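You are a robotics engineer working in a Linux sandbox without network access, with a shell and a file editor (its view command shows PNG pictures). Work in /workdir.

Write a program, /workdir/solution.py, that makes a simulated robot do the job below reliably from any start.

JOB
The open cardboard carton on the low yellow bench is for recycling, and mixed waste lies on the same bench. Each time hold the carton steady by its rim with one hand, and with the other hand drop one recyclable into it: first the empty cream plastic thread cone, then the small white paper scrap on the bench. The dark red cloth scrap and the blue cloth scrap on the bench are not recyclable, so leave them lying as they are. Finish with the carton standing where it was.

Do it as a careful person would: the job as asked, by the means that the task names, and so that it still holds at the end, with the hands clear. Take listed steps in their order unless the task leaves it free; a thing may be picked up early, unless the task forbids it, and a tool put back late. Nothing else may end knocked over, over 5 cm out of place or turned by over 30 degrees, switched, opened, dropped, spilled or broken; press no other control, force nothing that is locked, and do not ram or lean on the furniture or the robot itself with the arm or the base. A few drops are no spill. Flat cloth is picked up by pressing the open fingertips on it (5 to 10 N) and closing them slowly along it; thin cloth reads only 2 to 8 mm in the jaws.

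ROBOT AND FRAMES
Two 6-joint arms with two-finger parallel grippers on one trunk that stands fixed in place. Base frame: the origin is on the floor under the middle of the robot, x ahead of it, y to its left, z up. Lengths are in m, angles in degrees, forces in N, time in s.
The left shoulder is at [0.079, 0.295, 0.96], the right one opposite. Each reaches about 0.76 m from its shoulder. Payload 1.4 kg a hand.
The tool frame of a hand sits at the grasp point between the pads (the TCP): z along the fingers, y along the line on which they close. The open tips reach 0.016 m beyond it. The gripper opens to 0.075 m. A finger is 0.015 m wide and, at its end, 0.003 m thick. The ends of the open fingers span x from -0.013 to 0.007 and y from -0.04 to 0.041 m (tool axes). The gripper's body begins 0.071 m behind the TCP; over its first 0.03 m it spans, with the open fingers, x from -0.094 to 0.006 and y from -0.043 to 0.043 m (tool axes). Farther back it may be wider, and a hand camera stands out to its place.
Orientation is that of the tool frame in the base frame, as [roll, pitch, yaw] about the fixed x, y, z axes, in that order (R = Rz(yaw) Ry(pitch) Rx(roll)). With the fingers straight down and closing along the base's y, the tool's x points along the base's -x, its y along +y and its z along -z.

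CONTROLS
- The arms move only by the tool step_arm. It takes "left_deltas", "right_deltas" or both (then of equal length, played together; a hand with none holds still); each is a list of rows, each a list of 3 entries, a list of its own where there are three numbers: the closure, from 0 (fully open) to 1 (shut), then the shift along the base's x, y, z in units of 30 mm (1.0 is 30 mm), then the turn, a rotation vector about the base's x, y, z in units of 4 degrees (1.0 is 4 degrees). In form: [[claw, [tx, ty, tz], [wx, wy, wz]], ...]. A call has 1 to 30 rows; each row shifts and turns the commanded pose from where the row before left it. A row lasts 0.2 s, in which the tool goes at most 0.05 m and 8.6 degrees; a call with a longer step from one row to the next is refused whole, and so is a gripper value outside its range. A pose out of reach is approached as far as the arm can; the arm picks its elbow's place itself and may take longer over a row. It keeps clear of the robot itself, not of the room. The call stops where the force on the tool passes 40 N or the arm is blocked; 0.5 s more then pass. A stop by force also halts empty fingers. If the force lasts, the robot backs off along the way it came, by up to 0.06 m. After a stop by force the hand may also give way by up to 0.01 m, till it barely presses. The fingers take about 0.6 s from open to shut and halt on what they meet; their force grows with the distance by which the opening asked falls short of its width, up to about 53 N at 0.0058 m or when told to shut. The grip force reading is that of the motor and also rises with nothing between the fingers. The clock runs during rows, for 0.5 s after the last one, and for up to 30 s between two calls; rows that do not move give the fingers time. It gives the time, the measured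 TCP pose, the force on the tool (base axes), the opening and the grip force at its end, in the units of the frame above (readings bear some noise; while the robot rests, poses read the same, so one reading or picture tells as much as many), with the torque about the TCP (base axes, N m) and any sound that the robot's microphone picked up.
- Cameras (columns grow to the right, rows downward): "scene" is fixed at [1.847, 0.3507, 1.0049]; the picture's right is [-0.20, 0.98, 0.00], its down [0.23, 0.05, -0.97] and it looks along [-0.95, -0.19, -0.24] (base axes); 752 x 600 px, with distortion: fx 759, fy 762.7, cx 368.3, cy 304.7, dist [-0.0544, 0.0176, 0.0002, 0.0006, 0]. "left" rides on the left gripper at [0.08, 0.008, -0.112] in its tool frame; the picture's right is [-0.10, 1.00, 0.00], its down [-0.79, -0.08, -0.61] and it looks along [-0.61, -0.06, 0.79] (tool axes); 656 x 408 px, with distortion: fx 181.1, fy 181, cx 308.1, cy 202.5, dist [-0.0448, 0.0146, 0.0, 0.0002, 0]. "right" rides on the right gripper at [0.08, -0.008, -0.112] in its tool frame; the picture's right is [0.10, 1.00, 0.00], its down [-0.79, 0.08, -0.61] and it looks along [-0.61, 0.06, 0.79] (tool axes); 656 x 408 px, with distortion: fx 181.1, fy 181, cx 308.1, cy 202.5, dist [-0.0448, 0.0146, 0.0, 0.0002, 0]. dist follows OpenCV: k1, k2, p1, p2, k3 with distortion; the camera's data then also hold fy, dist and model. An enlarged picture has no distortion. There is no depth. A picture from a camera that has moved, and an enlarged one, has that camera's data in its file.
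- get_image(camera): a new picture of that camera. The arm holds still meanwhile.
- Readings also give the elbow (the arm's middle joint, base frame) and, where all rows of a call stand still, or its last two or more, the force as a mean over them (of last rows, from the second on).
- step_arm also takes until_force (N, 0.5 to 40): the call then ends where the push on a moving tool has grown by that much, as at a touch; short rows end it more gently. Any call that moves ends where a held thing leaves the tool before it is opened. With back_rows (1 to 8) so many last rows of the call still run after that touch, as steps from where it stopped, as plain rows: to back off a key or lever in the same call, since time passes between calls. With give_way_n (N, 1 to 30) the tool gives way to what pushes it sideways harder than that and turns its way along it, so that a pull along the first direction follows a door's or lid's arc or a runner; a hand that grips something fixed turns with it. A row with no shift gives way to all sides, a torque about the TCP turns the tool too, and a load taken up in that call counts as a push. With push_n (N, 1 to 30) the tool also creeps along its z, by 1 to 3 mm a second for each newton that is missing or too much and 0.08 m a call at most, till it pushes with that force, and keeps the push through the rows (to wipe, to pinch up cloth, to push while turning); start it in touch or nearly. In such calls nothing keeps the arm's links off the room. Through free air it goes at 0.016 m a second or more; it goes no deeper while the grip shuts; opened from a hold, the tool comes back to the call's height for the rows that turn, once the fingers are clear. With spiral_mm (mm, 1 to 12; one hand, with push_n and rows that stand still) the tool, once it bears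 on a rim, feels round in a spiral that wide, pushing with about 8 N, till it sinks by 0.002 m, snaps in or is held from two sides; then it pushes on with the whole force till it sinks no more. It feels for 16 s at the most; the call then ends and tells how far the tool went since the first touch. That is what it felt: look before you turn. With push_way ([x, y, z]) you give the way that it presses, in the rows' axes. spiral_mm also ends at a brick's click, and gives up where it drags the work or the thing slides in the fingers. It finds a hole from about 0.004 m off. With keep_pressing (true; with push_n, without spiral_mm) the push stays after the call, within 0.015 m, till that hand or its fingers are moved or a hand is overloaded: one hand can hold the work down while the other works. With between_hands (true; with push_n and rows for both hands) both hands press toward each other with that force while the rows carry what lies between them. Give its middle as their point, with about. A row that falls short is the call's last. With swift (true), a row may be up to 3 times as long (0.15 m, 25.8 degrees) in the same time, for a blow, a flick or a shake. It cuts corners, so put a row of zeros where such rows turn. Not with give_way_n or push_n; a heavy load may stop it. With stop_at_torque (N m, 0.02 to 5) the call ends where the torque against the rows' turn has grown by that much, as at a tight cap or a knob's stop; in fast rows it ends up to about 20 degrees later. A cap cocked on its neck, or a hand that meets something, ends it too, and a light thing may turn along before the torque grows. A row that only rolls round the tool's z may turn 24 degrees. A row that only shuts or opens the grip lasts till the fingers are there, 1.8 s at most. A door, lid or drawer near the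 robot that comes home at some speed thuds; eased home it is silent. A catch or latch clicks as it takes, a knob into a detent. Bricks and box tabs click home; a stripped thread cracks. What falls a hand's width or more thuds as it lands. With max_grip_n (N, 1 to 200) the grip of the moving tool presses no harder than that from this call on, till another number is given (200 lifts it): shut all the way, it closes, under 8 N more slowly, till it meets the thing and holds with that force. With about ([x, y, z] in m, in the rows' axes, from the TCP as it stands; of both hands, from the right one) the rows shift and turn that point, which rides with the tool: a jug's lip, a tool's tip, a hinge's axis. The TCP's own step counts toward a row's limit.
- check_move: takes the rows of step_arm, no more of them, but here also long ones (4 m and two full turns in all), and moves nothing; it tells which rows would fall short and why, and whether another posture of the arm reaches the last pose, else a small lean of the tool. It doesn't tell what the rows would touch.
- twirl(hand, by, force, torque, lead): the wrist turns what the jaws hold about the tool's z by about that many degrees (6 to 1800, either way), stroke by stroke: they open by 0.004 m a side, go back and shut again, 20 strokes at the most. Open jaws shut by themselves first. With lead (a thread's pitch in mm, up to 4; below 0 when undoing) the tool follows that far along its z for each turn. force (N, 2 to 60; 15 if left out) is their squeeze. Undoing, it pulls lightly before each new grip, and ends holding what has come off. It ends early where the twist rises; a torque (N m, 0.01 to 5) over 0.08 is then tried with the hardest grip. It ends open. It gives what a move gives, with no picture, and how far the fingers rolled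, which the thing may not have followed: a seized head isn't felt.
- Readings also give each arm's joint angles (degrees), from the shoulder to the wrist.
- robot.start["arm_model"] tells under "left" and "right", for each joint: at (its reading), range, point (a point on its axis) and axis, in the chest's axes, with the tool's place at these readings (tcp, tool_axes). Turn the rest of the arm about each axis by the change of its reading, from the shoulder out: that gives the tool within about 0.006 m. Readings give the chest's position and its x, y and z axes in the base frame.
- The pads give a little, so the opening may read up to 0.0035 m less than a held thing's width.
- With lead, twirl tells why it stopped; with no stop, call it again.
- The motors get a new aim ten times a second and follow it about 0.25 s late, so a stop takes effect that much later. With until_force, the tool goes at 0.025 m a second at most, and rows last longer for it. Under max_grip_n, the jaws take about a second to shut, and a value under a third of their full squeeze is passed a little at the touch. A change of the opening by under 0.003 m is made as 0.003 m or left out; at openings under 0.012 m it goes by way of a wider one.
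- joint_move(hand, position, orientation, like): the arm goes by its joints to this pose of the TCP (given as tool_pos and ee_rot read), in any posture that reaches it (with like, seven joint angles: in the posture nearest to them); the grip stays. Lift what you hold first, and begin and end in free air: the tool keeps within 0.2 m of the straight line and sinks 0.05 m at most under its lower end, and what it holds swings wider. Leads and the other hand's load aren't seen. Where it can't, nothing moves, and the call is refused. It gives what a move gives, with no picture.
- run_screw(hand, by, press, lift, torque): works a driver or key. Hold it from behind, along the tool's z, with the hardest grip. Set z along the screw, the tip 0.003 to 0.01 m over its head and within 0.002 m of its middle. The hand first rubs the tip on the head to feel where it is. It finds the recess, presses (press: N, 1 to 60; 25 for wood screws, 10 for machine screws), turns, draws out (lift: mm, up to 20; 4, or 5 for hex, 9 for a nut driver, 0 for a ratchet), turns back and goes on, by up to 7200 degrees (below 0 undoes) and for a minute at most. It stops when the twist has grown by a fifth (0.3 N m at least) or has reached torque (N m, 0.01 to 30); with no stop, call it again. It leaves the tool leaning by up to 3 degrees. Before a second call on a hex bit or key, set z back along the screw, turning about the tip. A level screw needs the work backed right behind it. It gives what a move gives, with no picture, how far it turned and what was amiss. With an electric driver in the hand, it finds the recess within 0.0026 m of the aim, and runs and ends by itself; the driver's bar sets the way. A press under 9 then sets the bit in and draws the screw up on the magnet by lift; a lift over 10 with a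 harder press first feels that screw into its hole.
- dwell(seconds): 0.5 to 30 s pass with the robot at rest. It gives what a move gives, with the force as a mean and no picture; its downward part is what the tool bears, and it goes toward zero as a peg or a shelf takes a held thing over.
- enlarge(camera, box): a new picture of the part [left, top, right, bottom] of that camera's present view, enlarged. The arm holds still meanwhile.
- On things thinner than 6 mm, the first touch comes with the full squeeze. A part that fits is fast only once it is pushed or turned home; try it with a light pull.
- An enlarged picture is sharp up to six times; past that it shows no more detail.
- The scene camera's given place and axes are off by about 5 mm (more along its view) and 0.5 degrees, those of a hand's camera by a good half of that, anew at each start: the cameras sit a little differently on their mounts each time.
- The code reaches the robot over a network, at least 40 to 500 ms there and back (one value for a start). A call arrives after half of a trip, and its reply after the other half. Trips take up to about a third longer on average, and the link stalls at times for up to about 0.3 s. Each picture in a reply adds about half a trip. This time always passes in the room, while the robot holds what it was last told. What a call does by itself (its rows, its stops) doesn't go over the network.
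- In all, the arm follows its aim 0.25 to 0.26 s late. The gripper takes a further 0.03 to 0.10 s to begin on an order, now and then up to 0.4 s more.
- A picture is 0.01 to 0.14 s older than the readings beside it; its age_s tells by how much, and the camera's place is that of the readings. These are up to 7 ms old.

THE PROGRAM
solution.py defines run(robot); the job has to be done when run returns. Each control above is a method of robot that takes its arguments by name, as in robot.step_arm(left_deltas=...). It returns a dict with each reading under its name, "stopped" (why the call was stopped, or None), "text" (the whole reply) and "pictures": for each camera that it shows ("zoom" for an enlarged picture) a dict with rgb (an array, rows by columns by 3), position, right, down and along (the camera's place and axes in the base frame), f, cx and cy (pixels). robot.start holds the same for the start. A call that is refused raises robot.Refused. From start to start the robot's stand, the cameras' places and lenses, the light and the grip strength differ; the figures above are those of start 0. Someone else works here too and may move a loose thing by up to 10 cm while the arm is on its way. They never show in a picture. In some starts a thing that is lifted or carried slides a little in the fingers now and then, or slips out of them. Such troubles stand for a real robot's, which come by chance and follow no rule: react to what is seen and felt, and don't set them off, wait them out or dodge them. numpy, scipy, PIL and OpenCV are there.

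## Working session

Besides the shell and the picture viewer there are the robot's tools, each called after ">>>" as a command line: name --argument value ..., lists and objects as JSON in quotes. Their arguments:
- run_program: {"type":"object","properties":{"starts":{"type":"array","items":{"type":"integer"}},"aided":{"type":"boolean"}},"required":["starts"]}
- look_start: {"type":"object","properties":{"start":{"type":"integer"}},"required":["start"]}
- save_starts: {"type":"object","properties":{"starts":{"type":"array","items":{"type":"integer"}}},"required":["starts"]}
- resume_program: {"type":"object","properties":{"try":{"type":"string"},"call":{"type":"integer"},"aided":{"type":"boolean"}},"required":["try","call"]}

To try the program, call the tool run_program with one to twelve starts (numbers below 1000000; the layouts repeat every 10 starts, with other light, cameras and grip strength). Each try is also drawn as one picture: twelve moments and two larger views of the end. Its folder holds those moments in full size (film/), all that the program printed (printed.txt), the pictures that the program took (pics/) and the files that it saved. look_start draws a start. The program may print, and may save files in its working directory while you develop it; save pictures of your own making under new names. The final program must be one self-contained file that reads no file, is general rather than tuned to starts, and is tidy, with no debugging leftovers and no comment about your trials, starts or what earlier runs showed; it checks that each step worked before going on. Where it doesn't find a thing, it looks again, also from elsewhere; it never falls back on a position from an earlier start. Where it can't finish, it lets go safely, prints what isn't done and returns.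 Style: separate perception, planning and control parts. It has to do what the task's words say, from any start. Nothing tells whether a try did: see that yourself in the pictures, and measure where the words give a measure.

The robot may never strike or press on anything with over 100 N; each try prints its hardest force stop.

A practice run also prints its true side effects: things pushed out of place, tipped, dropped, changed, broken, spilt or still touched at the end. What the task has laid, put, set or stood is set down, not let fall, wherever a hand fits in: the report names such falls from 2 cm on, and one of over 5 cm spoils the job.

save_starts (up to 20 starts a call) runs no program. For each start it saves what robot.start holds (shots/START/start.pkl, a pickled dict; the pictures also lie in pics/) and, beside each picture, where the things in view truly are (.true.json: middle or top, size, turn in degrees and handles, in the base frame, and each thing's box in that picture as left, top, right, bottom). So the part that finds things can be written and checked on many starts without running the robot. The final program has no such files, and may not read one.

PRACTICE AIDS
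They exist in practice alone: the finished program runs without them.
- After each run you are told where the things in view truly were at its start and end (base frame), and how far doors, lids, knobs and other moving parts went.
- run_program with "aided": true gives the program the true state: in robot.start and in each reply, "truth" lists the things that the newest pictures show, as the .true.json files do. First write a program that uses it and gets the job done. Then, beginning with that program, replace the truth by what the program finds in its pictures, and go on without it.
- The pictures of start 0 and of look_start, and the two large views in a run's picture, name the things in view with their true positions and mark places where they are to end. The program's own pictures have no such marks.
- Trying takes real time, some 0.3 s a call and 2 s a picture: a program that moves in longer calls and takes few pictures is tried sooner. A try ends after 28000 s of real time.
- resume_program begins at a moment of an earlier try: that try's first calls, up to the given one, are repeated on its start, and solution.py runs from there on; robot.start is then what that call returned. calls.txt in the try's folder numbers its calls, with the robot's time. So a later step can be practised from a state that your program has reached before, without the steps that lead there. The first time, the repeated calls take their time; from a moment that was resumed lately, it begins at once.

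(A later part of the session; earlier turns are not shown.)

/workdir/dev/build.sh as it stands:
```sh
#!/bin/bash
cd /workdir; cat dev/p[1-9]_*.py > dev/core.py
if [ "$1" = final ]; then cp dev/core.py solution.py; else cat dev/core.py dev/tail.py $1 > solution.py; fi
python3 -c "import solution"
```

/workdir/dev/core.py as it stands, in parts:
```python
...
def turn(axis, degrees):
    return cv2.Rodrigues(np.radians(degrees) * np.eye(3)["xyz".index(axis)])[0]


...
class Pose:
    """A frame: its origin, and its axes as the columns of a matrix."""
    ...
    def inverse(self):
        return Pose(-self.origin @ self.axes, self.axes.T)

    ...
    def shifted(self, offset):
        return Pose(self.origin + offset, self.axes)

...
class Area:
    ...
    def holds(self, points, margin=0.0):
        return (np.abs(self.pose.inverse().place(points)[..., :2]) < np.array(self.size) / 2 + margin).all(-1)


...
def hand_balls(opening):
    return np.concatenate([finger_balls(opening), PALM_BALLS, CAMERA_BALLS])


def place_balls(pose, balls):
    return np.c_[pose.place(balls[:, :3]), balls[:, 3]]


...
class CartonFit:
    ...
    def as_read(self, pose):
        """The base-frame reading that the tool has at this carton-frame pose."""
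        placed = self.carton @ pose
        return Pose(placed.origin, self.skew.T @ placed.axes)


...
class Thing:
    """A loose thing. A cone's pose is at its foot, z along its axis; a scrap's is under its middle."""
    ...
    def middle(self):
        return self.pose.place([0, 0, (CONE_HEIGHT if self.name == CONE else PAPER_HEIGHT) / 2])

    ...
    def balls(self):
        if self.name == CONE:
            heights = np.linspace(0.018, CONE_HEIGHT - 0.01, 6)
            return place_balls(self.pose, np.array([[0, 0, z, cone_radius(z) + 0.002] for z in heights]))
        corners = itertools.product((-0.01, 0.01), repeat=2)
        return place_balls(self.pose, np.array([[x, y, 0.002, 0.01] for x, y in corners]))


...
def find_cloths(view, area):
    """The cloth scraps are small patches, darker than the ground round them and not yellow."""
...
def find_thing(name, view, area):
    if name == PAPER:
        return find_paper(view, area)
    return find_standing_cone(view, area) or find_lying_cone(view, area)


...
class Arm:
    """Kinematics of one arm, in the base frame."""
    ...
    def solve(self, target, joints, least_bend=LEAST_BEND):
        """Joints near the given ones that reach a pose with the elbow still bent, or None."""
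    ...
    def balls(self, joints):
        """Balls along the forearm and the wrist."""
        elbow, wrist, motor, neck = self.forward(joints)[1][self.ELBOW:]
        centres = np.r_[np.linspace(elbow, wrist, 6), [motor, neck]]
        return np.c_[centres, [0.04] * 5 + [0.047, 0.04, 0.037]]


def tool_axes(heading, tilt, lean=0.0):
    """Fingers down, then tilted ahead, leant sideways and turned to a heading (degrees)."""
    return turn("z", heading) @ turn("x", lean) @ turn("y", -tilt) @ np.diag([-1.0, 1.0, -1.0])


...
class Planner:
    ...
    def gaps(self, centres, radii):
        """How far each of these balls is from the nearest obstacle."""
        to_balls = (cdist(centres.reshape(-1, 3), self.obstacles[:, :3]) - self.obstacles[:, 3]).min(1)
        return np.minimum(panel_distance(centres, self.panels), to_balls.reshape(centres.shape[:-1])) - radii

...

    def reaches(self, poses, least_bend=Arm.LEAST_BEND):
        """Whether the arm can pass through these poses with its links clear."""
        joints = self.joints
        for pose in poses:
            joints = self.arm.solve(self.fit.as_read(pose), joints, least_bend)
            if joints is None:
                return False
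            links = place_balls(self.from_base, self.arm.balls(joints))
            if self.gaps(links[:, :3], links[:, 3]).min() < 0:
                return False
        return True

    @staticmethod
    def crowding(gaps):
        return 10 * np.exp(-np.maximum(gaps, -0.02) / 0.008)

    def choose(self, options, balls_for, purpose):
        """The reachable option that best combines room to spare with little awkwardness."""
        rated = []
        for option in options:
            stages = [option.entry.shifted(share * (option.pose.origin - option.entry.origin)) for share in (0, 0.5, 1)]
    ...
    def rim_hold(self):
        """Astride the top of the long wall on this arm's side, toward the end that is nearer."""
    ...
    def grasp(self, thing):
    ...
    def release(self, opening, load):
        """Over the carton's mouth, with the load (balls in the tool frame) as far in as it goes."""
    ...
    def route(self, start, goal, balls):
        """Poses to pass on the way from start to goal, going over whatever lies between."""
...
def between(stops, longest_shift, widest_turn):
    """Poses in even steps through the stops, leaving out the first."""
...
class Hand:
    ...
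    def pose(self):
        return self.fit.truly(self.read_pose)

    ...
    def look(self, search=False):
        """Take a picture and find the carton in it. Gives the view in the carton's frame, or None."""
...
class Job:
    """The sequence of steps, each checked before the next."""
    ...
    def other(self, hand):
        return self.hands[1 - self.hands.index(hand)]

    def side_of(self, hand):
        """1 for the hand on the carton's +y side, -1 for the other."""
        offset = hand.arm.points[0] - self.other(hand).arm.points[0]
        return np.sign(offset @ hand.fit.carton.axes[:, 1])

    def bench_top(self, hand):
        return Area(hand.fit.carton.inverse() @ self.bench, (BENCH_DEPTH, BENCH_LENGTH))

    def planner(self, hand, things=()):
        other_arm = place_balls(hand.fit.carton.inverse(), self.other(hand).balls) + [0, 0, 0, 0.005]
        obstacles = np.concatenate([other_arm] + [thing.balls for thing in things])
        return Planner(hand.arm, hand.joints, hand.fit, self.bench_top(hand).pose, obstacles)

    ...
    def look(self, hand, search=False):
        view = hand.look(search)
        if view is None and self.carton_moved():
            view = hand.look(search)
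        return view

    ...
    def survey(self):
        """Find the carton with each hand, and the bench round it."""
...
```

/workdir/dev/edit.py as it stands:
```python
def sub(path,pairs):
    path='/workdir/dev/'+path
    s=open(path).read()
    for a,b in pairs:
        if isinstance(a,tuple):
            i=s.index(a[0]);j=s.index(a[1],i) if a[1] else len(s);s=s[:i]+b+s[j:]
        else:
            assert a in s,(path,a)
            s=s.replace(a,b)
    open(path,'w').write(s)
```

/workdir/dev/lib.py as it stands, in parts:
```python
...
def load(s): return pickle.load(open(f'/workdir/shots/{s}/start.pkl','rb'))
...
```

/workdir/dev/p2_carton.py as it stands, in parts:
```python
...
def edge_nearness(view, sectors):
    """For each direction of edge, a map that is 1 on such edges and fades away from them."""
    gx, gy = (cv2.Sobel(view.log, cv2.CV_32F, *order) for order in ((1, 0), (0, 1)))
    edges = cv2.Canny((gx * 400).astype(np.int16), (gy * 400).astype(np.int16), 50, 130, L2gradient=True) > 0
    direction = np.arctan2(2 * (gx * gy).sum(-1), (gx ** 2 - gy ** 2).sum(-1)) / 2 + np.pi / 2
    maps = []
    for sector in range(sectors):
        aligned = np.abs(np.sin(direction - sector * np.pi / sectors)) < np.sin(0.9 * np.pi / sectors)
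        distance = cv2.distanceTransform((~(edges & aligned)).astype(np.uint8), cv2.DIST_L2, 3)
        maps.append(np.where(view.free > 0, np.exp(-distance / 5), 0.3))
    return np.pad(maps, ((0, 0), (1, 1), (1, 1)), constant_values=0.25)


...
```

View /workdir/runs/005_start4/film.png

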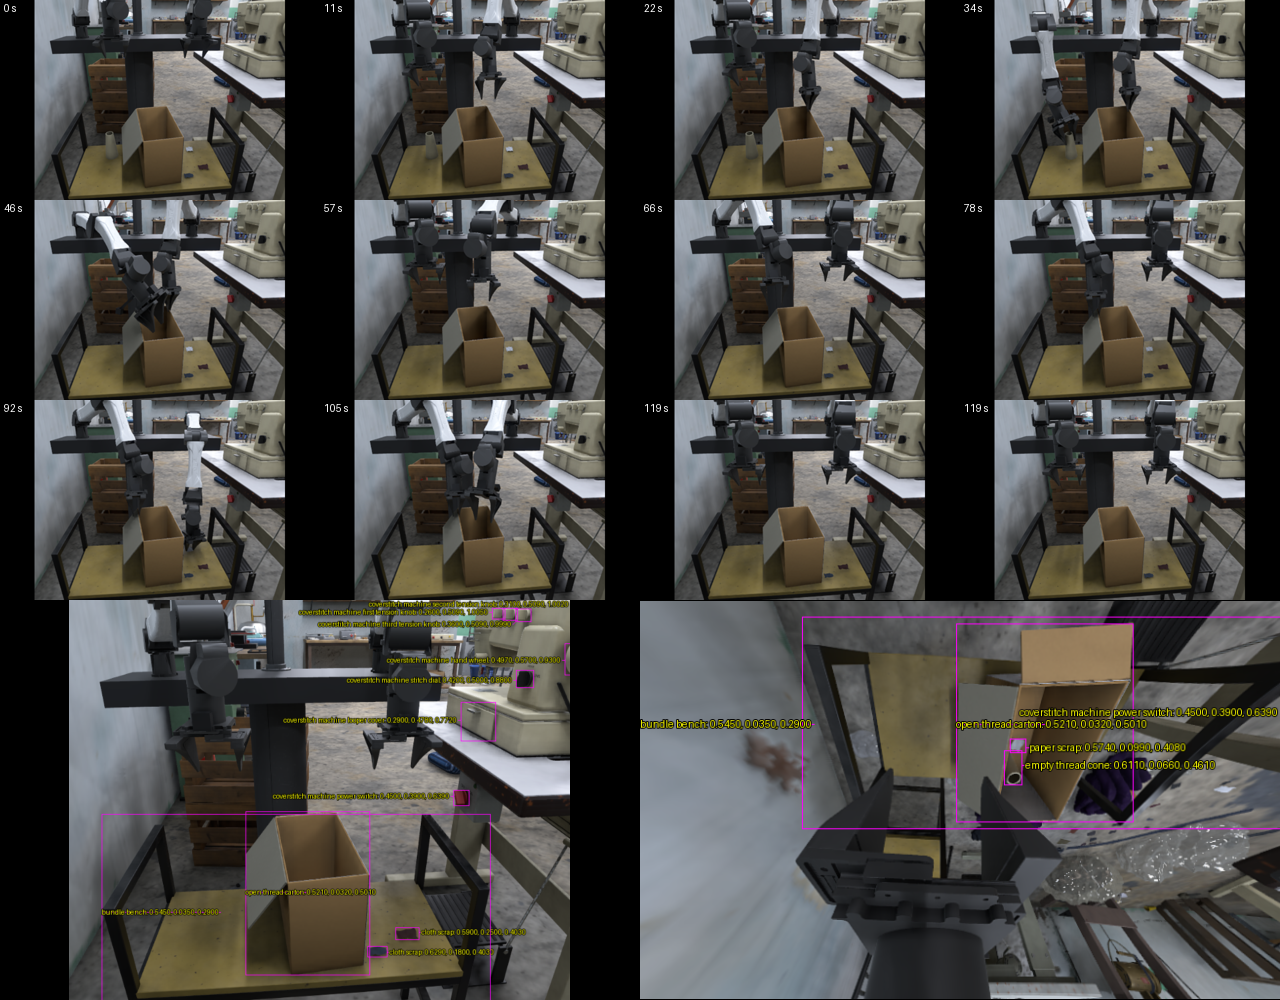

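>>> save_starts --starts '[20,21,22,23,24,25,26,27,28,29,30,31,32,33,34,35,36,37,38,39]'

```text
shots/20: start.pkl, pics/000_scene.true.json, pics/000_right.true.json, pics/000_left.true.json
shots/21: start.pkl, pics/000_scene.true.json, pics/000_right.true.json, pics/000_left.true.json
shots/22: start.pkl, pics/000_scene.true.json, pics/000_right.true.json, pics/000_left.true.json
shots/23: start.pkl, pics/000_scene.true.json, pics/000_right.true.json, pics/000_left.true.json
shots/24: start.pkl, pics/000_scene.true.json, pics/000_right.true.json, pics/000_left.true.json
shots/25: start.pkl, pics/000_scene.true.json, pics/000_right.true.json, pics/000_left.true.json
shots/26: start.pkl, pics/000_scene.true.json, pics/000_right.true.json, pics/000_left.true.json
shots/27: start.pkl, pics/000_scene.true.json, pics/000_right.true.json, pics/000_left.true.json
shots/28: start.pkl, pics/000_scene.true.json, pics/000_right.true.json, pics/000_left.true.json
shots/29: start.pkl, pics/000_scene.true.json, pics/000_right.true.json, pics/000_left.true.json
shots/30: start.pkl, pics/000_scene.true.json, pics/000_right.true.json, pics/000_left.true.json
shots/31: start.pkl, pics/000_scene.true.json, pics/000_right.true.json, pics/000_left.true.json
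shots/32: start.pkl, pics/000_scene.true.json, pics/000_right.true.json, pics/000_left.true.json
shots/33: start.pkl, pics/000_scene.true.json, pics/000_right.true.json, pics/000_left.true.json
shots/34: start.pkl, pics/000_scene.true.json, pics/000_right.true.json, pics/000_left.true.json
shots/35: start.pkl, pics/000_scene.true.json, pics/000_right.true.json, pics/000_left.true.json
shots/36: start.pkl, pics/000_scene.true.json, pics/000_right.true.json, pics/000_left.true.json
shots/37: start.pkl, pics/000_scene.true.json, pics/000_right.true.json, pics/000_left.true.json
shots/38: start.pkl, pics/000_scene.true.json, pics/000_right.true.json, pics/000_left.true.json
shots/39: start.pkl, pics/000_scene.true.json, pics/000_right.true.json, pics/000_left.true.json
```

```bash
cd /workdir; cat dev/t3.py; nproc; free -g | head -2
```

```text
import sys; sys.path.insert(0,'dev')
import core as C, numpy as np, time
from lib import load
np.set_printoptions(precision=3,suppress=True,linewidth=190)
class Fake:
    def __init__(s,d): s.start=d
    def get_image(s,camera): return s.start
for s in map(int,sys.argv[1:]):
    j=C.Job(Fake(load(s)));j.survey();L,R=j.hands
    vl,vr=L.look(),R.look()
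    f=lambda n,v,h:(lambda t:t and ((t.pose.origin[:2]*1000).round().astype(int).tolist(),int(t.upright)))(C.find_thing(n,v,j.bench_for(h),C.BENCH_TOP))
    print(s,j.bench.origin,np.degrees(j.bench.axes[1,0]).round(1),'cone',f(C.CONE,vr,R),f(C.CONE,vl,L),'paper',f(C.PAPER,vl,L),f(C.PAPER,vr,R),len(C.find_cloths(vl,j.bench_for(L),C.BENCH_TOP)))
2
               total        used        free      shared  buff/cache   available
Mem:               3           0           3           0           0           3
```

```bash
cd /workdir; cat > /tmp/e.py <<'EOF'
import sys; sys.path.insert(0,'/workdir/dev')
from edit import sub
sub('p2_carton.py',[
('''    """For each direction of edge, a map that is 1 on such edges and fades away from them."""''',
 '''    """For each direction of edge, a map that is high on such edges, the more so the less clutter is near."""'''),
('''        maps.append(np.where(view.free > 0, np.exp(-distance / 5), 0.3))
    return np.pad(maps, ((0, 0), (1, 1), (1, 1)), constant_values=0.25)''',
'''        nearness = np.exp(-distance / 5)
        maps.append(np.where(view.free > 0, nearness - 0.7 * cv2.blur(nearness, (41, 41)), 0.1))
    return np.pad(maps, ((0, 0), (1, 1), (1, 1)), constant_values=0.05)'''),
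])
EOF
python3 /tmp/e.py; dev/build.sh
cat > dev/t3.py <<'EOF'
import sys; sys.path.insert(0,'/workdir/dev')
import core as C, numpy as np, time, cv2
cv2.setNumThreads(1)
from lib import load
np.set_printoptions(precision=3,suppress=True,linewidth=190)
class Fake:
    def __init__(s,d): s.start=d
    def get_image(s,camera): return s.start
def one(s):
    dx={0:0,3:0,6:0,2:.05,5:.05,8:.05}.get(s%10,.1)
    j=C.Job(Fake(load(s)))
    try: j.survey()
    except Exception as e: return f'{s} FAIL {e!r}'
    L,R=j.hands
    vl,vr=L.look(),R.look()
    f=lambda n,v,h:(lambda t:t and ((t.pose.origin[:2]*1000).round().astype(int).tolist()+([] if t.upright else ['LY'])))(C.find_thing(n,v,j.bench_top(h)))
    e=lambda fit: fit and f'{((fit.state[:3]-[.4453+dx,.0646,.4])*1000).round().astype(int)}{fit.state[3]:.0f} q{fit.quality*100:.0f}'
    return f'{s} {e(j.overview.fit)} {e(L.fit)} {e(R.fit)} B{((j.bench.origin[:2]-[.445+dx,.035])*1000).round().astype(int)}{np.degrees(j.bench.axes[1,0]):.0f} c{f(C.CONE,vr,R)}{f(C.CONE,vl,L) or ""} p{f(C.PAPER,vl,L)}{f(C.PAPER,vr,R) or ""} {len(C.find_cloths(vl,j.bench_top(L)))}'
if __name__=='__main__':
    import multiprocessing as mp, re
    for r in mp.Pool(2).map(one,range(int(sys.argv[1]),int(sys.argv[2]))): print(re.sub(' +',' ',r).replace(', ',',').replace('[ ','['))
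EOF
OMP_NUM_THREADS=1 OPENBLAS_NUM_THREADS=1 python3 dev/t3.py 0 40
```

```text
0 [-4 5 -1]6 q95 [-2 -6 -1]6 q88 [-1 -7 3]6 q98 B[-3 -6]-0 c[-84,-187][-85,-185] p[-58,161] 1
1 [17 -8 -4]6 q96 [-3 2 0]6 q87 [-5 -4 -1]6 q91 B[-4 3]0 c[-84,-186][-91,-186,'LY'] p[-56,161] 0
2 [1 -1 -2]6 q98 [-4 3 0]6 q85 [-6 3 -2]6 q93 B[-3 0]-0 c[-84,-187][-85,-185] p[-57,162] 1
3 [8 -2 -1]6 q97 [-3 -2 4]6 q94 [-1 -4 0]6 q95 B[-2 0]-0 c[-84,-186][-85,-185] p[-58,162] 2
4 [7 -14 -2]7 q97 [-3 6 4]7 q89 [-8 10 4]7 q91 B[-11 3]1 c[-84,-187][-84,-185] p[-57,162] 0
5 [-2 5 -3]6 q98 [-7 -1 -2]6 q91 [-2 -6 0]6 q95 B[-6 1]-0 c[-84,-187][-85,-185] p[-58,161] 1
6 [8 2 0]6 q100 [-5 3 1]6 q91 [0 -6 0]6 q95 B[-12 3]0 c[-85,-186][-83,-184] p[-59,161] 2
7 [1 -9 -6]7 q96 [4 7 3]7 q90 [-2 -3 -2]7 q87 B[2 8]1 c[-82,-187][-84,-186] p[-57,161] 0
8 [5 -5 -6]6 q99 [-4 -2 0]6 q92 [-5 -4 2]6 q96 B[-11 -8]0 c[-85,-187][-85,-186] p[-57,161][-59,164] 1
9 [-14 -1 -4]7 q96 [-1 6 2]7 q97 [-9 1 5]7 q88 B[-10 0]1 c[-84,-186][-85,-187] p[-57,162] 0
10 [15 11 1]6 q98 [-4 3 2]6 q86 [0 -9 1]6 q90 B[-5 3]-0 c[-84,-187][-84,-185] p[-58,161] 2
11 [2 8 3]6 q98 [1 7 3]6 q84 [-3 -3 -1]6 q91 B[0 9]0 c[-84,-187][-84,-184] p[-58,161] 0
12 [-1 4 -3]6 q100 [-3 4 -3]6 q85 [-5 2 -2]6 q89 B[1 5]-0 c[-84,-187][-84,-184] p[-58,161] 2
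13 [7 13 0]5 q97 [0 -4 -4]5 q90 [0 -8 2]5 q91 B[0 -7]-1 c[-84,-187][-84,-185] p[-57,161][-58,168] 1
14 [3 3 -6]6 q99 [1 2 -3]6 q93 [-4 7 2]6 q92 B[-5 3]0 c[-85,-187][-85,-187] p[-58,162] 1
15 [0 -1 -4]6 q98 [-2 -4 4]6 q92 [-5 -6 0]6 q97 B[-1 -4]0 c[-84,-187][-83,-186] p[-58,161] 1
16 [0 10 -1]6 q98 [-8 1 2]6 q88 [2 -8 -1]6 q94 B[-13 0]-0 c[-84,-187][-84,-186] p[-58,160] 2
17 [3 3 -1]6 q99 [0 2 0]6 q92 [-3 -3 2]6 q95 B[2 11]-0 c[-85,-186][-84,-185] p[-57,162] 1
18 [2 6 -5]6 q97 [-3 -2 0]6 q85 [-4 -3 -2]6 q94 B[-8 -9]-0 c[-83,-187][-83,-186] p[-58,161] 1
19 [-1 11 1]6 q97 [-3 4 3]6 q94 [-6 2 3]6 q88 B[-11 -4]-0 c[-84,-186][-86,-185] p[-57,162] 1
20 [-2 1 -1]6 q97 [-4 -5 1]6 q94 [-3 -8 0]6 q94 B[-7 -5]0 c[-84,-187][-84,-185] p[-59,161] 2
21 [9 -5 1]6 q99 [-3 1 0]6 q95 [-7 -4 -2]6 q84 B[-6 1]0 c[-84,-187][-87,-184] p[-57,162] 0
22 [3 -7 -1]7 q99 [0 4 -3]7 q94 [-10 4 3]7 q91 B[-5 5]1 c[-85,-186][-84,-186] p[-59,162] 1
23 [-12 12 -9]6 q97 [-2 -9 -1]6 q86 [0 -4 -1]6 q95 B[-3 -10]-0 c[-84,-187][-87,-168,'LY'] p[-59,161] 1
24 [-3 4 -3]6 q98 [0 3 -3]6 q92 [-4 5 2]6 q89 B[-2 2]-0 c[-84,-186][-86,-185] p[-57,161] 1
25 [10 6 0]6 q99 [0 -5 -3]6 q89 [2 -5 -3]6 q79 B[-1 -4]0 c[-84,-186][-83,-187] p[-59,161] 0
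26 [7 2 -2]6 q99 [-6 -2 -3]6 q90 [1 -9 -2]6 q90 B[-10 -5]0 c[-84,-187][-85,-185] p[-58,161] 1
27 [3 -3 -6]6 q97 [4 5 1]6 q95 [-5 -3 5]6 q93 B[2 9]0 c[-84,-187][-84,-185] p[-56,162] 0
28 [-4 5 -7]6 q97 [-3 -4 1]6 q93 [-3 -3 -2]6 q89 B[-12 -13]-0 c[-84,-187][-84,-186] p[-58,161][-59,163] 1
29 [-1 2 -3]6 q99 [-3 2 -5]6 q90 [-5 0 -2]6 q95 B[-11 0]-0 c[-84,-186][-84,-186] p[-58,162] 1
30 [11 -4 5]6 q99 [-4 -5 0]6 q83 [-2 -8 0]6 q95 B[-6 -7]0 c[-84,-186][-88,-165,'LY'] p[-58,161] 0
31 [2 8 -1]6 q99 [0 2 -3]6 q94 [-1 -4 2]6 q84 B[-2 3]0 c[-85,-187][-84,-184] p[-57,161] 1
32 [-2 -3 3]6 q100 [2 4 -5]6 q94 [-8 4 3]6 q94 B[2 6]0 c[-84,-187][-85,-184] p[-57,161] 1
33 [9 13 -1]5 q99 [-5 -3 12]5 q89 [2 -5 0]5 q89 B[0 -1]-1 c[-84,-186][-85,-185] p[-58,161] 2
34 [11 8 2]6 q96 [-2 2 -9]6 q93 [-2 5 5]6 q95 B[-10 -1]-0 c[-83,-186][-85,-186] p[-58,161] 1
35 [-5 3 -8]6 q98 [-1 0 1]6 q94 [-1 -5 1]6 q93 B[0 3]0 c[-84,-187][-84,-186] p[-58,161] 2
36 [8 12 -6]6 q95 [-6 -2 -3]6 q88 [-1 -8 -3]6 q92 B[-9 -5]-0 c[-85,-187][-92,-169,'LY'] p[-57,161] 1
37 [7 0 -1]6 q97 [4 6 2]6 q94 [-3 -3 1]6 q85 B[3 11]0 c[-83,-187][-86,-185] p[-57,161] 1
38 [-2 -3 -5]6 q98 [-7 1 -2]6 q85 [-5 -4 1]6 q87 B[-12 -5]-0 c[-84,-186][-83,-185] p[-58,162] 1
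39 [-8 5 -3]6 q95 [-4 2 1]6 q94 [-5 3 -1]6 q93 B[-12 -1]-0 c[-85,-187][-84,-186] p[-58,162] 0
```

>>> run_program --starts '[0,2,3,7]' --aided true

```text
start 0: the program ran to its end; ended at 134 s after 77 calls; force stops 0; side effects: none; picture: runs/007_start0/film.png
truly, at the start (base frame, m): open thread carton middle [0.422, 0.028, 0.501], turned -84.0 degrees; empty thread cone middle [0.38, -0.13, 0.457], turned -90.0 degrees; paper scrap middle [0.37, 0.22, 0.404], turned -90.0 degrees; cloth scrap middle [0.49, 0.25, 0.403], turned -90.0 degrees; cloth scrap middle [0.529, 0.18, 0.403], turned -90.0 degrees; coverstitch machine stitch dial middle [0.32, 0.5, 0.88], turned to 70.0 degrees (shut 0.0, open 140.0); coverstitch machine power switch middle [0.35, 0.39, 0.639], turned to 0.0 degrees (shut 0.0, open 90.0); coverstitch machine third tension knob middle [0.26, 0.509, 0.999], turned to 90.0 degrees (shut 0.0, open 180.0); coverstitch machine looper cover middle [0.19, 0.478, 0.772], turned to 0.0 degrees (shut 0.0, open 85.0); coverstitch machine second tension knob middle [0.21, 0.509, 1.002], turned to 90.0 degrees (shut 0.0, open 180.0); coverstitch machine hand wheel middle [0.397, 0.57, 0.93], turned to -0.0 degrees (shut 0.0, open 360.0); coverstitch machine first tension knob middle [0.16, 0.509, 1.005], turned to 90.0 degrees (shut 0.0, open 180.0)
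truly, at the end (base frame, m): open thread carton middle [0.421, 0.027, 0.501], turned -84.0 degrees; empty thread cone middle [0.41, 0.08, 0.427], turned -95.0 degrees; paper scrap middle [0.491, 0.082, 0.408], turned -118.0 degrees; cloth scrap middle [0.49, 0.25, 0.403], turned -90.0 degrees; cloth scrap middle [0.529, 0.18, 0.403], turned -90.0 degrees; coverstitch machine power switch middle [0.35, 0.39, 0.639], turned to 0.0 degrees (shut 0.0, open 90.0); coverstitch machine looper cover middle [0.19, 0.478, 0.772], turned to 0.0 degrees (shut 0.0, open 85.0); coverstitch machine stitch dial middle [0.32, 0.5, 0.88], turned to 70.0 degrees (shut 0.0, open 140.0); coverstitch machine hand wheel middle [0.397, 0.57, 0.93], turned to -0.0 degrees (shut 0.0, open 360.0); coverstitch machine third tension knob middle [0.26, 0.509, 0.999], turned to 90.0 degrees (shut 0.0, open 180.0); coverstitch machine second tension knob middle [0.21, 0.509, 1.002], turned to 90.0 degrees (shut 0.0, open 180.0); bundle bench middle [0.445, 0.035, 0.29], turned -90.0 degrees; coverstitch machine first tension knob middle [0.16, 0.509, 1.005], turned to 90.0 degrees (shut 0.0, open 180.0)
truly, parts that move: coverstitch machine stitch dial turns from 0 (shut) to 140 (open) degrees: 70 at the start, 70 to 70 on the way, 70 at the end; coverstitch machine power switch turns from 0 (shut) to 90 (open) degrees: 0 at the start, 0 to 0 on the way, 0 at the end; coverstitch machine third tension knob turns from 0 (shut) to 180 (open) degrees: 90 at the start, 90 to 90 on the way, 90 at the end; coverstitch machine looper cover turns from 0 (shut) to 85 (open) degrees: 0 at the start, 0 to 0 on the way, 0 at the end; coverstitch machine second tension knob turns from 0 (shut) to 180 (open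) degrees: 90 at the start, 90 to 90 on the way, 90 at the end; coverstitch machine hand wheel turns from 0 (shut) to 360 (open) degrees: -0 at the start, -0 to -0 on the way, -0 at the end; coverstitch machine first tension knob turns from 0 (shut) to 180 (open) degrees: 90 at the start, 90 to 90 on the way, 90 at the end

start 2: the program ran to its end; ended at 131 s after 78 calls; force stops 0; side effects: none; picture: runs/007_start2/film.png
truly, at the start (base frame, m): open thread carton middle [0.472, 0.028, 0.501], turned -84.0 degrees; empty thread cone middle [0.43, -0.13, 0.457], turned -90.0 degrees; paper scrap middle [0.42, 0.22, 0.404], turned -90.0 degrees; cloth scrap middle [0.54, 0.25, 0.403], turned -90.0 degrees; cloth scrap middle [0.579, 0.18, 0.403], turned -90.0 degrees; coverstitch machine stitch dial middle [0.37, 0.5, 0.88], turned to 70.0 degrees (shut 0.0, open 140.0); coverstitch machine power switch middle [0.4, 0.39, 0.639], turned to 0.0 degrees (shut 0.0, open 90.0); coverstitch machine looper cover middle [0.24, 0.478, 0.772], turned to 0.0 degrees (shut 0.0, open 85.0); coverstitch machine third tension knob middle [0.31, 0.509, 0.999], turned to 90.0 degrees (shut 0.0, open 180.0); coverstitch machine second tension knob middle [0.26, 0.509, 1.002], turned to 90.0 degrees (shut 0.0, open 180.0); coverstitch machine hand wheel middle [0.447, 0.57, 0.93], turned to -0.0 degrees (shut 0.0, open 360.0); coverstitch machine first tension knob middle [0.21, 0.509, 1.005], turned to 90.0 degrees (shut 0.0, open 180.0); coverstitch machine needle bar middle [0.12, 0.55, 0.886], slid to 0.0 (shut 0.0, open 0.024); coverstitch machine presser foot middle [0.12, 0.565, 0.863], slid to 0.012 (shut 0.0, open 0.012)
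truly, at the end (base frame, m): open thread carton middle [0.472, 0.031, 0.501], turned -84.0 degrees; empty thread cone middle [0.561, 0.063, 0.461], turned -93.0 degrees; paper scrap middle [0.506, 0.115, 0.408], turned -174.0 degrees; cloth scrap middle [0.54, 0.25, 0.403], turned -90.0 degrees; cloth scrap middle [0.579, 0.18, 0.403], turned -90.0 degrees; coverstitch machine power switch middle [0.4, 0.39, 0.639], turned to 0.0 degrees (shut 0.0, open 90.0); coverstitch machine looper cover middle [0.24, 0.478, 0.772], turned to 0.0 degrees (shut 0.0, open 85.0); coverstitch machine stitch dial middle [0.37, 0.5, 0.88], turned to 70.0 degrees (shut 0.0, open 140.0); coverstitch machine hand wheel middle [0.447, 0.57, 0.93], turned to -0.0 degrees (shut 0.0, open 360.0); coverstitch machine third tension knob middle [0.31, 0.509, 0.999], turned to 90.0 degrees (shut 0.0, open 180.0); coverstitch machine second tension knob middle [0.26, 0.509, 1.002], turned to 90.0 degrees (shut 0.0, open 180.0); bundle bench middle [0.495, 0.035, 0.29], turned -90.0 degrees; coverstitch machine first tension knob middle [0.21, 0.509, 1.005], turned to 90.0 degrees (shut 0.0, open 180.0); coverstitch machine needle bar middle [0.12, 0.55, 0.886], slid to 0.0 (shut 0.0, open 0.024)
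truly, parts that move: coverstitch machine stitch dial turns from 0 (shut) to 140 (open) degrees: 70 at the start, 70 to 70 on the way, 70 at the end; coverstitch machine power switch turns from 0 (shut) to 90 (open) degrees: 0 at the start, 0 to 0 on the way, 0 at the end; coverstitch machine looper cover turns from 0 (shut) to 85 (open) degrees: 0 at the start, 0 to 0 on the way, 0 at the end; coverstitch machine third tension knob turns from 0 (shut) to 180 (open) degrees: 90 at the start, 90 to 90 on the way, 90 at the end; coverstitch machine second tension knob turns from 0 (shut) to 180 (open) degrees: 90 at the start, 90 to 90 on the way, 90 at the end; coverstitch machine hand wheel turns from 0 (shut) to 360 (open) degrees: -0 at the start, -0 to -0 on the way, -0 at the end; coverstitch machine first tension knob turns from 0 (shut) to 180 (open) degrees: 90 at the start, 90 to 90 on the way, 90 at the end; coverstitch machine needle bar slides from 0 (shut) to 24 (open) mm: 0 at the start, 0 to 0 on the way, 0 at the end

start 3: the program ran to its end; ended at 138 s after 77 calls; force stops 0; side effects: none; picture: runs/007_start3/film.png
truly, at the start (base frame, m): open thread carton middle [0.422, 0.028, 0.501], turned -84.0 degrees; empty thread cone middle [0.38, -0.13, 0.457], turned -90.0 degrees; paper scrap middle [0.37, 0.22, 0.404], turned -90.0 degrees; cloth scrap middle [0.49, 0.25, 0.403], turned -90.0 degrees; cloth scrap middle [0.529, 0.18, 0.403], turned -90.0 degrees; coverstitch machine power switch middle [0.35, 0.39, 0.639], turned to 0.0 degrees (shut 0.0, open 90.0); coverstitch machine stitch dial middle [0.32, 0.5, 0.88], turned to 70.0 degrees (shut 0.0, open 140.0); coverstitch machine looper cover middle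 [0.19, 0.478, 0.772], turned to 0.0 degrees (shut 0.0, open 85.0); coverstitch machine third tension knob middle [0.26, 0.509, 0.999], turned to 90.0 degrees (shut 0.0, open 180.0); coverstitch machine second tension knob middle [0.21, 0.509, 1.002], turned to 90.0 degrees (shut 0.0, open 180.0); coverstitch machine first tension knob middle [0.16, 0.509, 1.005], turned to 90.0 degrees (shut 0.0, open 180.0); coverstitch machine needle bar middle [0.07, 0.55, 0.886], slid to 0.0 (shut 0.0, open 0.024); coverstitch machine presser foot middle [0.07, 0.565, 0.863], slid to 0.012 (shut 0.0, open 0.012)
truly, at the end (base frame, m): open thread carton middle [0.422, 0.033, 0.501], turned -84.0 degrees; empty thread cone middle [0.496, 0.075, 0.461], turned -55.0 degrees; paper scrap middle [0.522, 0.117, 0.408], turned 95.0 degrees; cloth scrap middle [0.49, 0.25, 0.403], turned -90.0 degrees; cloth scrap middle [0.529, 0.18, 0.403], turned -90.0 degrees; coverstitch machine power switch middle [0.35, 0.39, 0.639], turned to 0.0 degrees (shut 0.0, open 90.0); coverstitch machine looper cover middle [0.19, 0.478, 0.772], turned to 0.0 degrees (shut 0.0, open 85.0); coverstitch machine stitch dial middle [0.32, 0.5, 0.88], turned to 70.0 degrees (shut 0.0, open 140.0); coverstitch machine third tension knob middle [0.26, 0.509, 0.999], turned to 90.0 degrees (shut 0.0, open 180.0); coverstitch machine second tension knob middle [0.21, 0.509, 1.002], turned to 90.0 degrees (shut 0.0, open 180.0); bundle bench middle [0.445, 0.035, 0.29], turned -90.0 degrees; coverstitch machine first tension knob middle [0.16, 0.509, 1.005], turned to 90.0 degrees (shut 0.0, open 180.0)
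truly, parts that move: coverstitch machine power switch turns from 0 (shut) to 90 (open) degrees: 0 at the start, 0 to 0 on the way, 0 at the end; coverstitch machine stitch dial turns from 0 (shut) to 140 (open) degrees: 70 at the start, 70 to 70 on the way, 70 at the end; coverstitch machine looper cover turns from 0 (shut) to 85 (open) degrees: 0 at the start, 0 to 0 on the way, 0 at the end; coverstitch machine third tension knob turns from 0 (shut) to 180 (open) degrees: 90 at the start, 90 to 90 on the way, 90 at the end; coverstitch machine second tension knob turns from 0 (shut) to 180 (open) degrees: 90 at the start, 90 to 90 on the way, 90 at the end; coverstitch machine first tension knob turns from 0 (shut) to 180 (open) degrees: 90 at the start, 90 to 90 on the way, 90 at the end; coverstitch machine needle bar slides from 0 (shut) to 24 (open) mm: 0 at the start, 0 to 0 on the way, 0 at the end; coverstitch machine presser foot slides from 0 (shut) to 12 (open) mm: 12 at the start, 12 to 12 on the way, 12 at the end

start 7: the program ran to its end; ended at 153 s after 76 calls; force stops 0; side effects: none; picture: runs/007_start7/film.png
truly, at the start (base frame, m): open thread carton middle [0.522, 0.028, 0.501], turned -84.0 degrees; empty thread cone middle [0.48, -0.13, 0.457], turned -90.0 degrees; paper scrap middle [0.47, 0.22, 0.404], turned -90.0 degrees; cloth scrap middle [0.59, 0.25, 0.403], turned -90.0 degrees; cloth scrap middle [0.629, 0.18, 0.403], turned -90.0 degrees; coverstitch machine stitch dial middle [0.42, 0.5, 0.88], turned to 70.0 degrees (shut 0.0, open 140.0); coverstitch machine looper cover middle [0.29, 0.478, 0.772], turned to 0.0 degrees (shut 0.0, open 85.0); coverstitch machine third tension knob middle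 [0.36, 0.509, 0.999], turned to 90.0 degrees (shut 0.0, open 180.0); coverstitch machine second tension knob middle [0.31, 0.509, 1.002], turned to 90.0 degrees (shut 0.0, open 180.0); coverstitch machine first tension knob middle [0.26, 0.509, 1.005], turned to 90.0 degrees (shut 0.0, open 180.0); coverstitch machine power switch middle [0.45, 0.39, 0.639], turned to 0.0 degrees (shut 0.0, open 90.0); coverstitch machine needle bar middle [0.17, 0.55, 0.886], slid to 0.0 (shut 0.0, open 0.024); coverstitch machine hand wheel middle [0.497, 0.57, 0.93], turned to -0.0 degrees (shut 0.0, open 360.0); coverstitch machine presser foot middle [0.17, 0.565, 0.863], slid to 0.012 (shut 0.0, open 0.012)
truly, at the end (base frame, m): open thread carton middle [0.521, 0.027, 0.501], turned -84.0 degrees; empty thread cone middle [0.631, 0.083, 0.461], turned -73.0 degrees; paper scrap middle [0.577, 0.077, 0.408], turned -88.0 degrees; cloth scrap middle [0.59, 0.25, 0.403], turned -90.0 degrees; cloth scrap middle [0.629, 0.18, 0.403], turned -90.0 degrees; coverstitch machine power switch middle [0.45, 0.39, 0.639], turned to 0.0 degrees (shut 0.0, open 90.0); coverstitch machine looper cover middle [0.29, 0.478, 0.772], turned to 0.0 degrees (shut 0.0, open 85.0); coverstitch machine stitch dial middle [0.42, 0.5, 0.88], turned to 70.0 degrees (shut 0.0, open 140.0); coverstitch machine third tension knob middle [0.36, 0.509, 0.999], turned to 90.0 degrees (shut 0.0, open 180.0); coverstitch machine hand wheel middle [0.497, 0.57, 0.93], turned to -0.0 degrees (shut 0.0, open 360.0); coverstitch machine second tension knob middle [0.31, 0.509, 1.002], turned to 90.0 degrees (shut 0.0, open 180.0); bundle bench middle [0.545, 0.035, 0.29], turned -90.0 degrees; coverstitch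 machine first tension knob middle [0.26, 0.509, 1.005], turned to 90.0 degrees (shut 0.0, open 180.0)
truly, parts that move: coverstitch machine stitch dial turns from 0 (shut) to 140 (open) degrees: 70 at the start, 70 to 70 on the way, 70 at the end; coverstitch machine looper cover turns from 0 (shut) to 85 (open) degrees: 0 at the start, 0 to 0 on the way, 0 at the end; coverstitch machine third tension knob turns from 0 (shut) to 180 (open) degrees: 90 at the start, 90 to 90 on the way, 90 at the end; coverstitch machine second tension knob turns from 0 (shut) to 180 (open) degrees: 90 at the start, 90 to 90 on the way, 90 at the end; coverstitch machine first tension knob turns from 0 (shut) to 180 (open) degrees: 90 at the start, 90 to 90 on the way, 90 at the end; coverstitch machine power switch turns from 0 (shut) to 90 (open) degrees: 0 at the start, 0 to 0 on the way, 0 at the end; coverstitch machine needle bar slides from 0 (shut) to 24 (open) mm: 0 at the start, 0 to 0 on the way, 0 at the end; coverstitch machine hand wheel turns from 0 (shut) to 360 (open) degrees: -0 at the start, -0 to -0 on the way, -0 at the end
```

```bash
cd /workdir; for d in runs/007_*; do echo $d; cat $d/printed.txt; grep -E "inside|max_grip|push_n|dwell|SETBACK|LOST|choose (take|let)" $d/trace.txt | sed 's/, /,/g; s/  */ /g; s/p\[[^]]*\] //; s/d\[0 0 0\]//' | cut -c1-110; done | head -90
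```

```text
runs/007_start0
 #15 t26.5 l n2 c0.97  {'max_grip_n': 6.0} F[0.7,0.8,1.9] w0.0029 g7.0 
 #16 t27.7 dwell [(0.0029,6.6),(0.075,0.0)] 
choose take the thread cone: [ -85 -188 96] h36 t31 l0.0 open 0.06 gap [0.01] (0.4s)
 #23 t39.9 r n2 c0.97  {'max_grip_n': 10.0} F[1.0,-0.1,0.9] w0.0368 g8.1 
 #24 t41.1 dwell [(0.0029,6.8),(0.0368,8.3)] 
choose let go over the carton: [ 60 0 200] h34 t31 l0.0 open 0.0368 gap [0.027] (0.3s)
 #29 t54.5 dwell [(0.0029,6.8),(0.0579,0.0)] 
find_thing #37 thread cone inside [24.9 8.1 28. ] z[-0.97 0.21 -0.1 ] (0.5s)
 #49 t86.4 r n2 c0.97  {'max_grip_n': 6.0} F[-0.8,-1.8,0.8] w0.0208 g4.9 
 #50 t87.6 dwell [(0.0749,0.0),(0.0208,5.2)] 
choose take the paper scrap: [-58 164 16] h-6 t15 l0.0 open 0.06 gap [0.023] (0.5s)
 #60 t101.6 l n6 c0.20  {'push_n': 3.0,'push_way': [0,0,-1]} F[-1.9,-0.1,8.2] w0.0601 g0.1 
 #61 t104.5 l n2 c0.97  {'max_grip_n': 5.0} F[-0.1,0.8,4.7] w0.0308 g3.5 
 #62 t105.7 dwell [(0.0308,3.0),(0.0208,4.6)] 
choose let go over the carton: [ 60 0 180] h-34 t15 l0.0 open 0.0308 gap [0.019] (0.2s)
 #67 t117.8 dwell [(0.0528,0.1),(0.0208,5.3)] 
find_thing #75 paper scrap inside [49. 13.4 0. ] z[0. 0. 1.] (0.0s)
runs/007_start2
 #17 t25.8 l n2 c0.97  {'max_grip_n': 6.0} F[0.1,-1.3,1.6] w0.0028 g7.0 
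 #18 t27.0 dwell [(0.0028,6.7),(0.075,0.0)] 
choose take the thread cone: [ -85 -188 79] h34 t38 l5.0 open 0.06 gap [0.01] (0.4s)
 #25 t38.9 r n2 c0.97  {'max_grip_n': 10.0} F[0.2,0.8,2.3] w0.0425 g8.9 
 #26 t40.1 dwell [(0.0028,7.2),(0.0425,9.0)] 
choose let go over the carton: [ 60 0 200] h31 t39 l0.0 open 0.0425 gap [0.018] (0.3s)
 #31 t53.0 dwell [(0.0028,7.5),(0.0645,0.1)] 
find_thing #39 thread cone inside [ 68. -12.6 0. ] z[0. 0. 1.] (0.0s)
 #51 t84.2 r n2 c0.97  {'max_grip_n': 6.0} F[-1.6,-1.4,3.8] w0.022 g5.2 
 #52 t85.4 dwell [(0.075,0.1),(0.022,5.1)] 
choose take the paper scrap: [-59 159 16] h4 t15 l0.0 open 0.06 gap [0.024] (0.4s)
 #61 t97.9 l n6 c0.20  {'push_n': 3.0,'push_way': [0,0,-1]} F[-3.4,-0.2,7.2] w0.0589 g0.3 
 #62 t101.5 l n2 c0.97  {'max_grip_n': 5.0} F[0.8,-2.0,3.1] w0.0307 g6.7 
 #63 t102.6 dwell [(0.0307,6.8),(0.022,5.4)] 
choose let go over the carton: [ 60 0 200] h-31 t15 l0.0 open 0.0307 gap [0.029] (0.2s)
 #68 t115.4 dwell [(0.0521,0.0),(0.022,5.6)] 
find_thing #76 paper scrap inside [17.8 45.5 0. ] z[0. 0. 1.] (0.0s)
runs/007_start3
 #13 t24.5 l n2 c0.97  {'max_grip_n': 6.0} F[0.1,0.4,0.7] w0.0029 g6.3 
 #14 t25.7 dwell [(0.0029,6.8),(0.075,0.1)] 
choose take the thread cone: [ -86 -187 87] h22 t38 l5.0 open 0.06 gap [0.009] (0.4s)
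 #22 t39.2 r n2 c0.97  {'max_grip_n': 10.0} F[-0.1,1.3,1.3] w0.0391 g7.5 
 #23 t40.5 dwell [(0.0029,7.0),(0.0391,8.3)] 
choose let go over the carton: [ 60 0 200] h34 t31 l0.0 open 0.0391 gap [0.026] (0.3s)
 #28 t55.2 dwell [(0.0029,6.6),(0.0601,0.0)] 
find_thing #36 thread cone inside [54.3 -0.8 0. ] z[0. 0. 1.] (0.0s)
 #49 t89.4 r n2 c0.97  {'max_grip_n': 6.0} F[0.1,-1.1,3.0] w0.0222 g4.6 
 #50 t90.7 dwell [(0.0748,0.1),(0.0222,4.0)] 
choose take the paper scrap: [-58 157 16] h4 t15 l0.0 open 0.06 gap [0.023] (0.5s)
 #60 t105.3 l n6 c0.20  {'push_n': 3.0,'push_way': [0,0,-1]} F[-3.4,-0.3,10.6] w0.0598 g0.1 
 #61 t108.4 l n2 c0.97  {'max_grip_n': 5.0} F[-0.3,-0.3,7.5] w0.0307 g3.2 
 #62 t109.7 dwell [(0.0307,3.2),(0.0223,5.0)] 
choose let go over the carton: [ 60 0 200] h-34 t15 l0.0 open 0.0307 gap [0.028] (0.2s)
 #67 t121.7 dwell [(0.0526,0.3),(0.0223,5.1)] 
find_thing #75 paper scrap inside [81.5 41.7 0. ] z[0. 0. 1.] (0.0s)
runs/007_start7
 #14 t28.7 l n2 c0.97  {'max_grip_n': 6.0} F[-1.7,1.4,2.1] w0.0029 g7.8 
 #15 t30.2 dwell [(0.0029,7.5),(0.075,0.1)] 
choose take the thread cone: [ -85 -187 87] h30 t38 l5.0 open 0.06 gap [0.012] (0.4s)
 #22 t44.1 r n2 c0.97  {'max_grip_n': 10.0} F[1.4,1.1,1.6] w0.0389 g10.4 
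 #23 t45.6 dwell [(0.0029,7.7),(0.0389,10.4)] 
choose let go over the carton: [ 60 -15 250] h52 t47 l0.0 open 0.0389 gap [0.02] (0.4s)
 #28 t60.5 dwell [(0.0029,7.0),(0.0606,0.1)] 
find_thing #36 thread cone inside [91.1 9.8 0. ] z[0. 0. 1.] (0.0s)
 #48 t97.3 r n2 c0.97  {'max_grip_n': 6.0} F[-0.6,-1.2,1.9] w0.0206 g4.5 
 #49 t98.7 dwell [(0.0748,0.0),(0.0206,4.2)] 
choose take the paper scrap: [-57 163 16] h-6 t15 l0.0 open 0.06 gap [0.022] (0.4s)
 #59 t114.8 l n6 c0.20  {'push_n': 3.0,'push_way': [0,0,-1]} F[-3.9,1.0,9.4] w0.0598 g0.0 
 #60 t118.0 l n2 c0.97  {'max_grip_n': 5.0} F[-3.4,0.2,6.8] w0.0308 g4.8 
 #61 t119.5 dwell [(0.0308,4.8),(0.0206,5.6)] 
choose let go over the carton: [ 60 0 180] h-30 t31 l0.0 open 0.0308 gap [0.017] (0.2s)
 #66 t133.0 dwell [(0.0518,0.0),(0.0206,4.9)] 
find_thing #74 paper scrap inside [35.8 8.7 0. ] z[0. 0. 1.] (0.0s)
```

```bash
cd /workdir; cat > /tmp/e.py <<'EOF'
import sys; sys.path.insert(0,'/workdir/dev')
from edit import sub
sub('p4_plan.py',[
(('    def reaches(self','    @staticmethod'),
'''    def link_gap(self, joints):
        links = place_balls(self.from_base, self.arm.balls(joints))
        return self.gaps(links[:, :3], links[:, 3]).min()

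    def reaches(self, poses, least_bend=Arm.LEAST_BEND):
        """Whether the arm can pass through these poses with its links clear."""
        joints = self.joints
        least = min(0.0, self.link_gap(joints) - 0.002)
        for pose in poses:
            joints = self.arm.solve(self.fit.as_read(pose), joints, least_bend)
            if joints is None or self.link_gap(joints) < least:
                return False
        return True

'''),
])
EOF
python3 /tmp/e.py; dev/build.sh
cat > dev/t4.py <<'EOF'
"""Planner coverage over places where a thing may have been moved or fallen."""
import sys; sys.path.insert(0,'/workdir/dev')
import core as C, numpy as np, time, cv2
from lib import load
np.set_printoptions(precision=3,suppress=True,linewidth=190)
class Fake:
    def __init__(s,d): s.start=d
    def get_image(s,camera): return s.start
def put(h,pose,opening):
    q=h.joints
    for p in C.between([h.pose,pose],.03,10):
        q2=h.arm.solve(h.fit.as_read(p),q,0); q=q if q2 is None else q2
    r=h.fit.as_read(pose); full=np.zeros(7); full[h.arm.real]=np.degrees(q)
    h.readings.update({f'{h.side}_tool_pos':r.origin,f'{h.side}_ee_rot':C.Rotation.from_matrix(r.axes).as_euler('xyz',degrees=True),f'{h.side}_joint angles':full,f'{h.side}_grip_width':opening})
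def job(s):
    j=C.Job(Fake(load(s)));j.survey();return j
def attempt(j,thing):
    L,R=j.hands
    for h in j.hands: put(h,C.Pose(np.array(j.PARKED)*[1,j.side_of(h),1],C.tool_axes(-6,0)),.075)
    p=L if thing.middle[1]>0 else R;o=j.other(p)
    put(o,j.planner(o).rim_hold().pose,.01)
    try: g=j.planner(p).grasp(thing)
    except C.Setback: return 'G'
    try: j.planner(p,[thing]).route(p.pose,g.entry,C.hand_balls(g.opening))
    except C.Setback: return 'w'
    load_=C.place_balls(g.pose.inverse(),thing.balls); w=.04 if thing.name==C.CONE else .031
    put(p,g.pose.shifted(.025*C.UP) if thing.upright else g.entry,w)
    try: r=j.planner(p).release(w,load_)
    except C.Setback: return 'R'
    try: j.planner(p).route(p.pose,r.entry,np.concatenate([C.hand_balls(w),load_]))
    except C.Setback: return 'W'
    return '.'
def grid(a):
    s,kind=a;j=job(s);top=j.bench_top(j.hands[0]);rows=[]
    ys=np.arange(-.28,-.10,.02) if kind!='paper' else np.arange(.09,.27,.02)
    for x in np.arange(-.16,.05,.03):
        row=''
        for y in ys:
            o=np.array([x,y,0])
            if not top.holds(o,-.02): row+=' ';continue
            if kind=='paper': t=C.Thing(C.PAPER,C.Pose(o,C.turn('z',-6)))
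            elif kind=='cone': t=C.Thing(C.CONE,C.Pose(o,np.eye(3)))
            else:
                ax=C.turn('z',float(kind))@C.turn('y',96);t=C.Thing(C.CONE,C.Pose(o+[0,0,.022]-ax[:,2]*.0575,ax))
            row+=attempt(j,t)
        rows.append(row)
    return rows
if __name__=='__main__':
    import multiprocessing as mp
    jobs=[(s,k) for k in sys.argv[1:] for s in (0,4)]
    res=mp.Pool(2).map(grid,jobs)
    print(' | '.join(f'{k}{s}'.ljust(len(r[0])) for (s,k),r in zip(jobs,res)))
    for rr in zip(*res): print(' | '.join(rr))
EOF
export OMP_NUM_THREADS=1 OPENBLAS_NUM_THREADS=1; time python3 dev/t4.py cone paper 0 45 90 135 180 270
```

```text
cone0     | cone4     | paper0    | paper4    | 00        | 04        | 450       | 454       | 900       | 904       | 1350      | 1354      | 1800      | 1804      | 2700      | 2704     
          |           |           |           |           |           |           |           |           |           |           |           |           |           |           |          
G.......G | G.......G |           |           | GG....GGG | GR...RGGG | G......GG | ..RRRRRGG | GGGG...W. | GGRR..... | G........ | G...Rw... | GG....GGG | G....RGGG | GGGG....W | GGRRR...W
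G.....G.G | G.......G | G......   | G......GG | G.....GGG | GRR.RRGGG | GGGGGGGGG | RRRGRRGGG | GGGGG...G | GGwG....G | G......WG | wR.RRR.GG | G.....GGG | G...RRGGG | GGGGG...G | GGwGRW..G
G.....GGG | G......GG | G.......  | GG.....G  | G.....GGG | GRRRRRGGG | GGGGGGGGG | GGGGGGGGG | GGGGGGGWG | GGGGGGWWG | GGG...GWG | GGRRRR.GG | G.....GGG | G.RRRRGGG | GGGGGGGWG | GGGGGGWWG
GG....GGG | G......GG | G......G  | GG....GG  | G..RRRGGG | RRRRRRGGG | GGGGGGGGG | GGGGGGGGG | GGGGGGGGG | GGGGGGGGG | GGG.RGGGG | GGRRRRGGG | G...RRGGG | RRRRRRGGG | GGGGGGGGG | GGGGGGGGG
G.....GGG | G......GG | GG.....G  | GG....GG  | G..RRRGGG | GRRRRGGGG | GGGGGGGGG | GGGGGGGGG | GGGGGGGGG | GGGGGGGGG | GGG.GGGGG | GGGRRGGGG | G...RRGGG | GRRRRGGGG | GGGGGGGGG | GGGGGGGGG
G......GG | G.....GGG | GG....GG  | GG....GG  | G..RRRGGG | GGGGGGGGG | GGGGGGGGG | GGGGGGGGG | GGGGGGGGG | GGGGGGGGG | GGGGGGGGG | GGGGGGGGG | G..R.RGGG | GGGGGGGGG | GGGGGGGGG | GGGGGGGGG
G......GG | ......GGG | GG....GG  | GGGGGGGG  | G...RRGGG | GGGGGGGGG | GGGGGGGGG | GGGGGGGGG | GGGGGGGGG | GGGGGGGGG | GGGGGGGGG | GGGGGGGGG | G....RGGG | GGGGGGGGG | GGGGGGGGG | GGGGGGGGG
real	4m7.592s
user	8m6.751s
sys	0m0.419s
```

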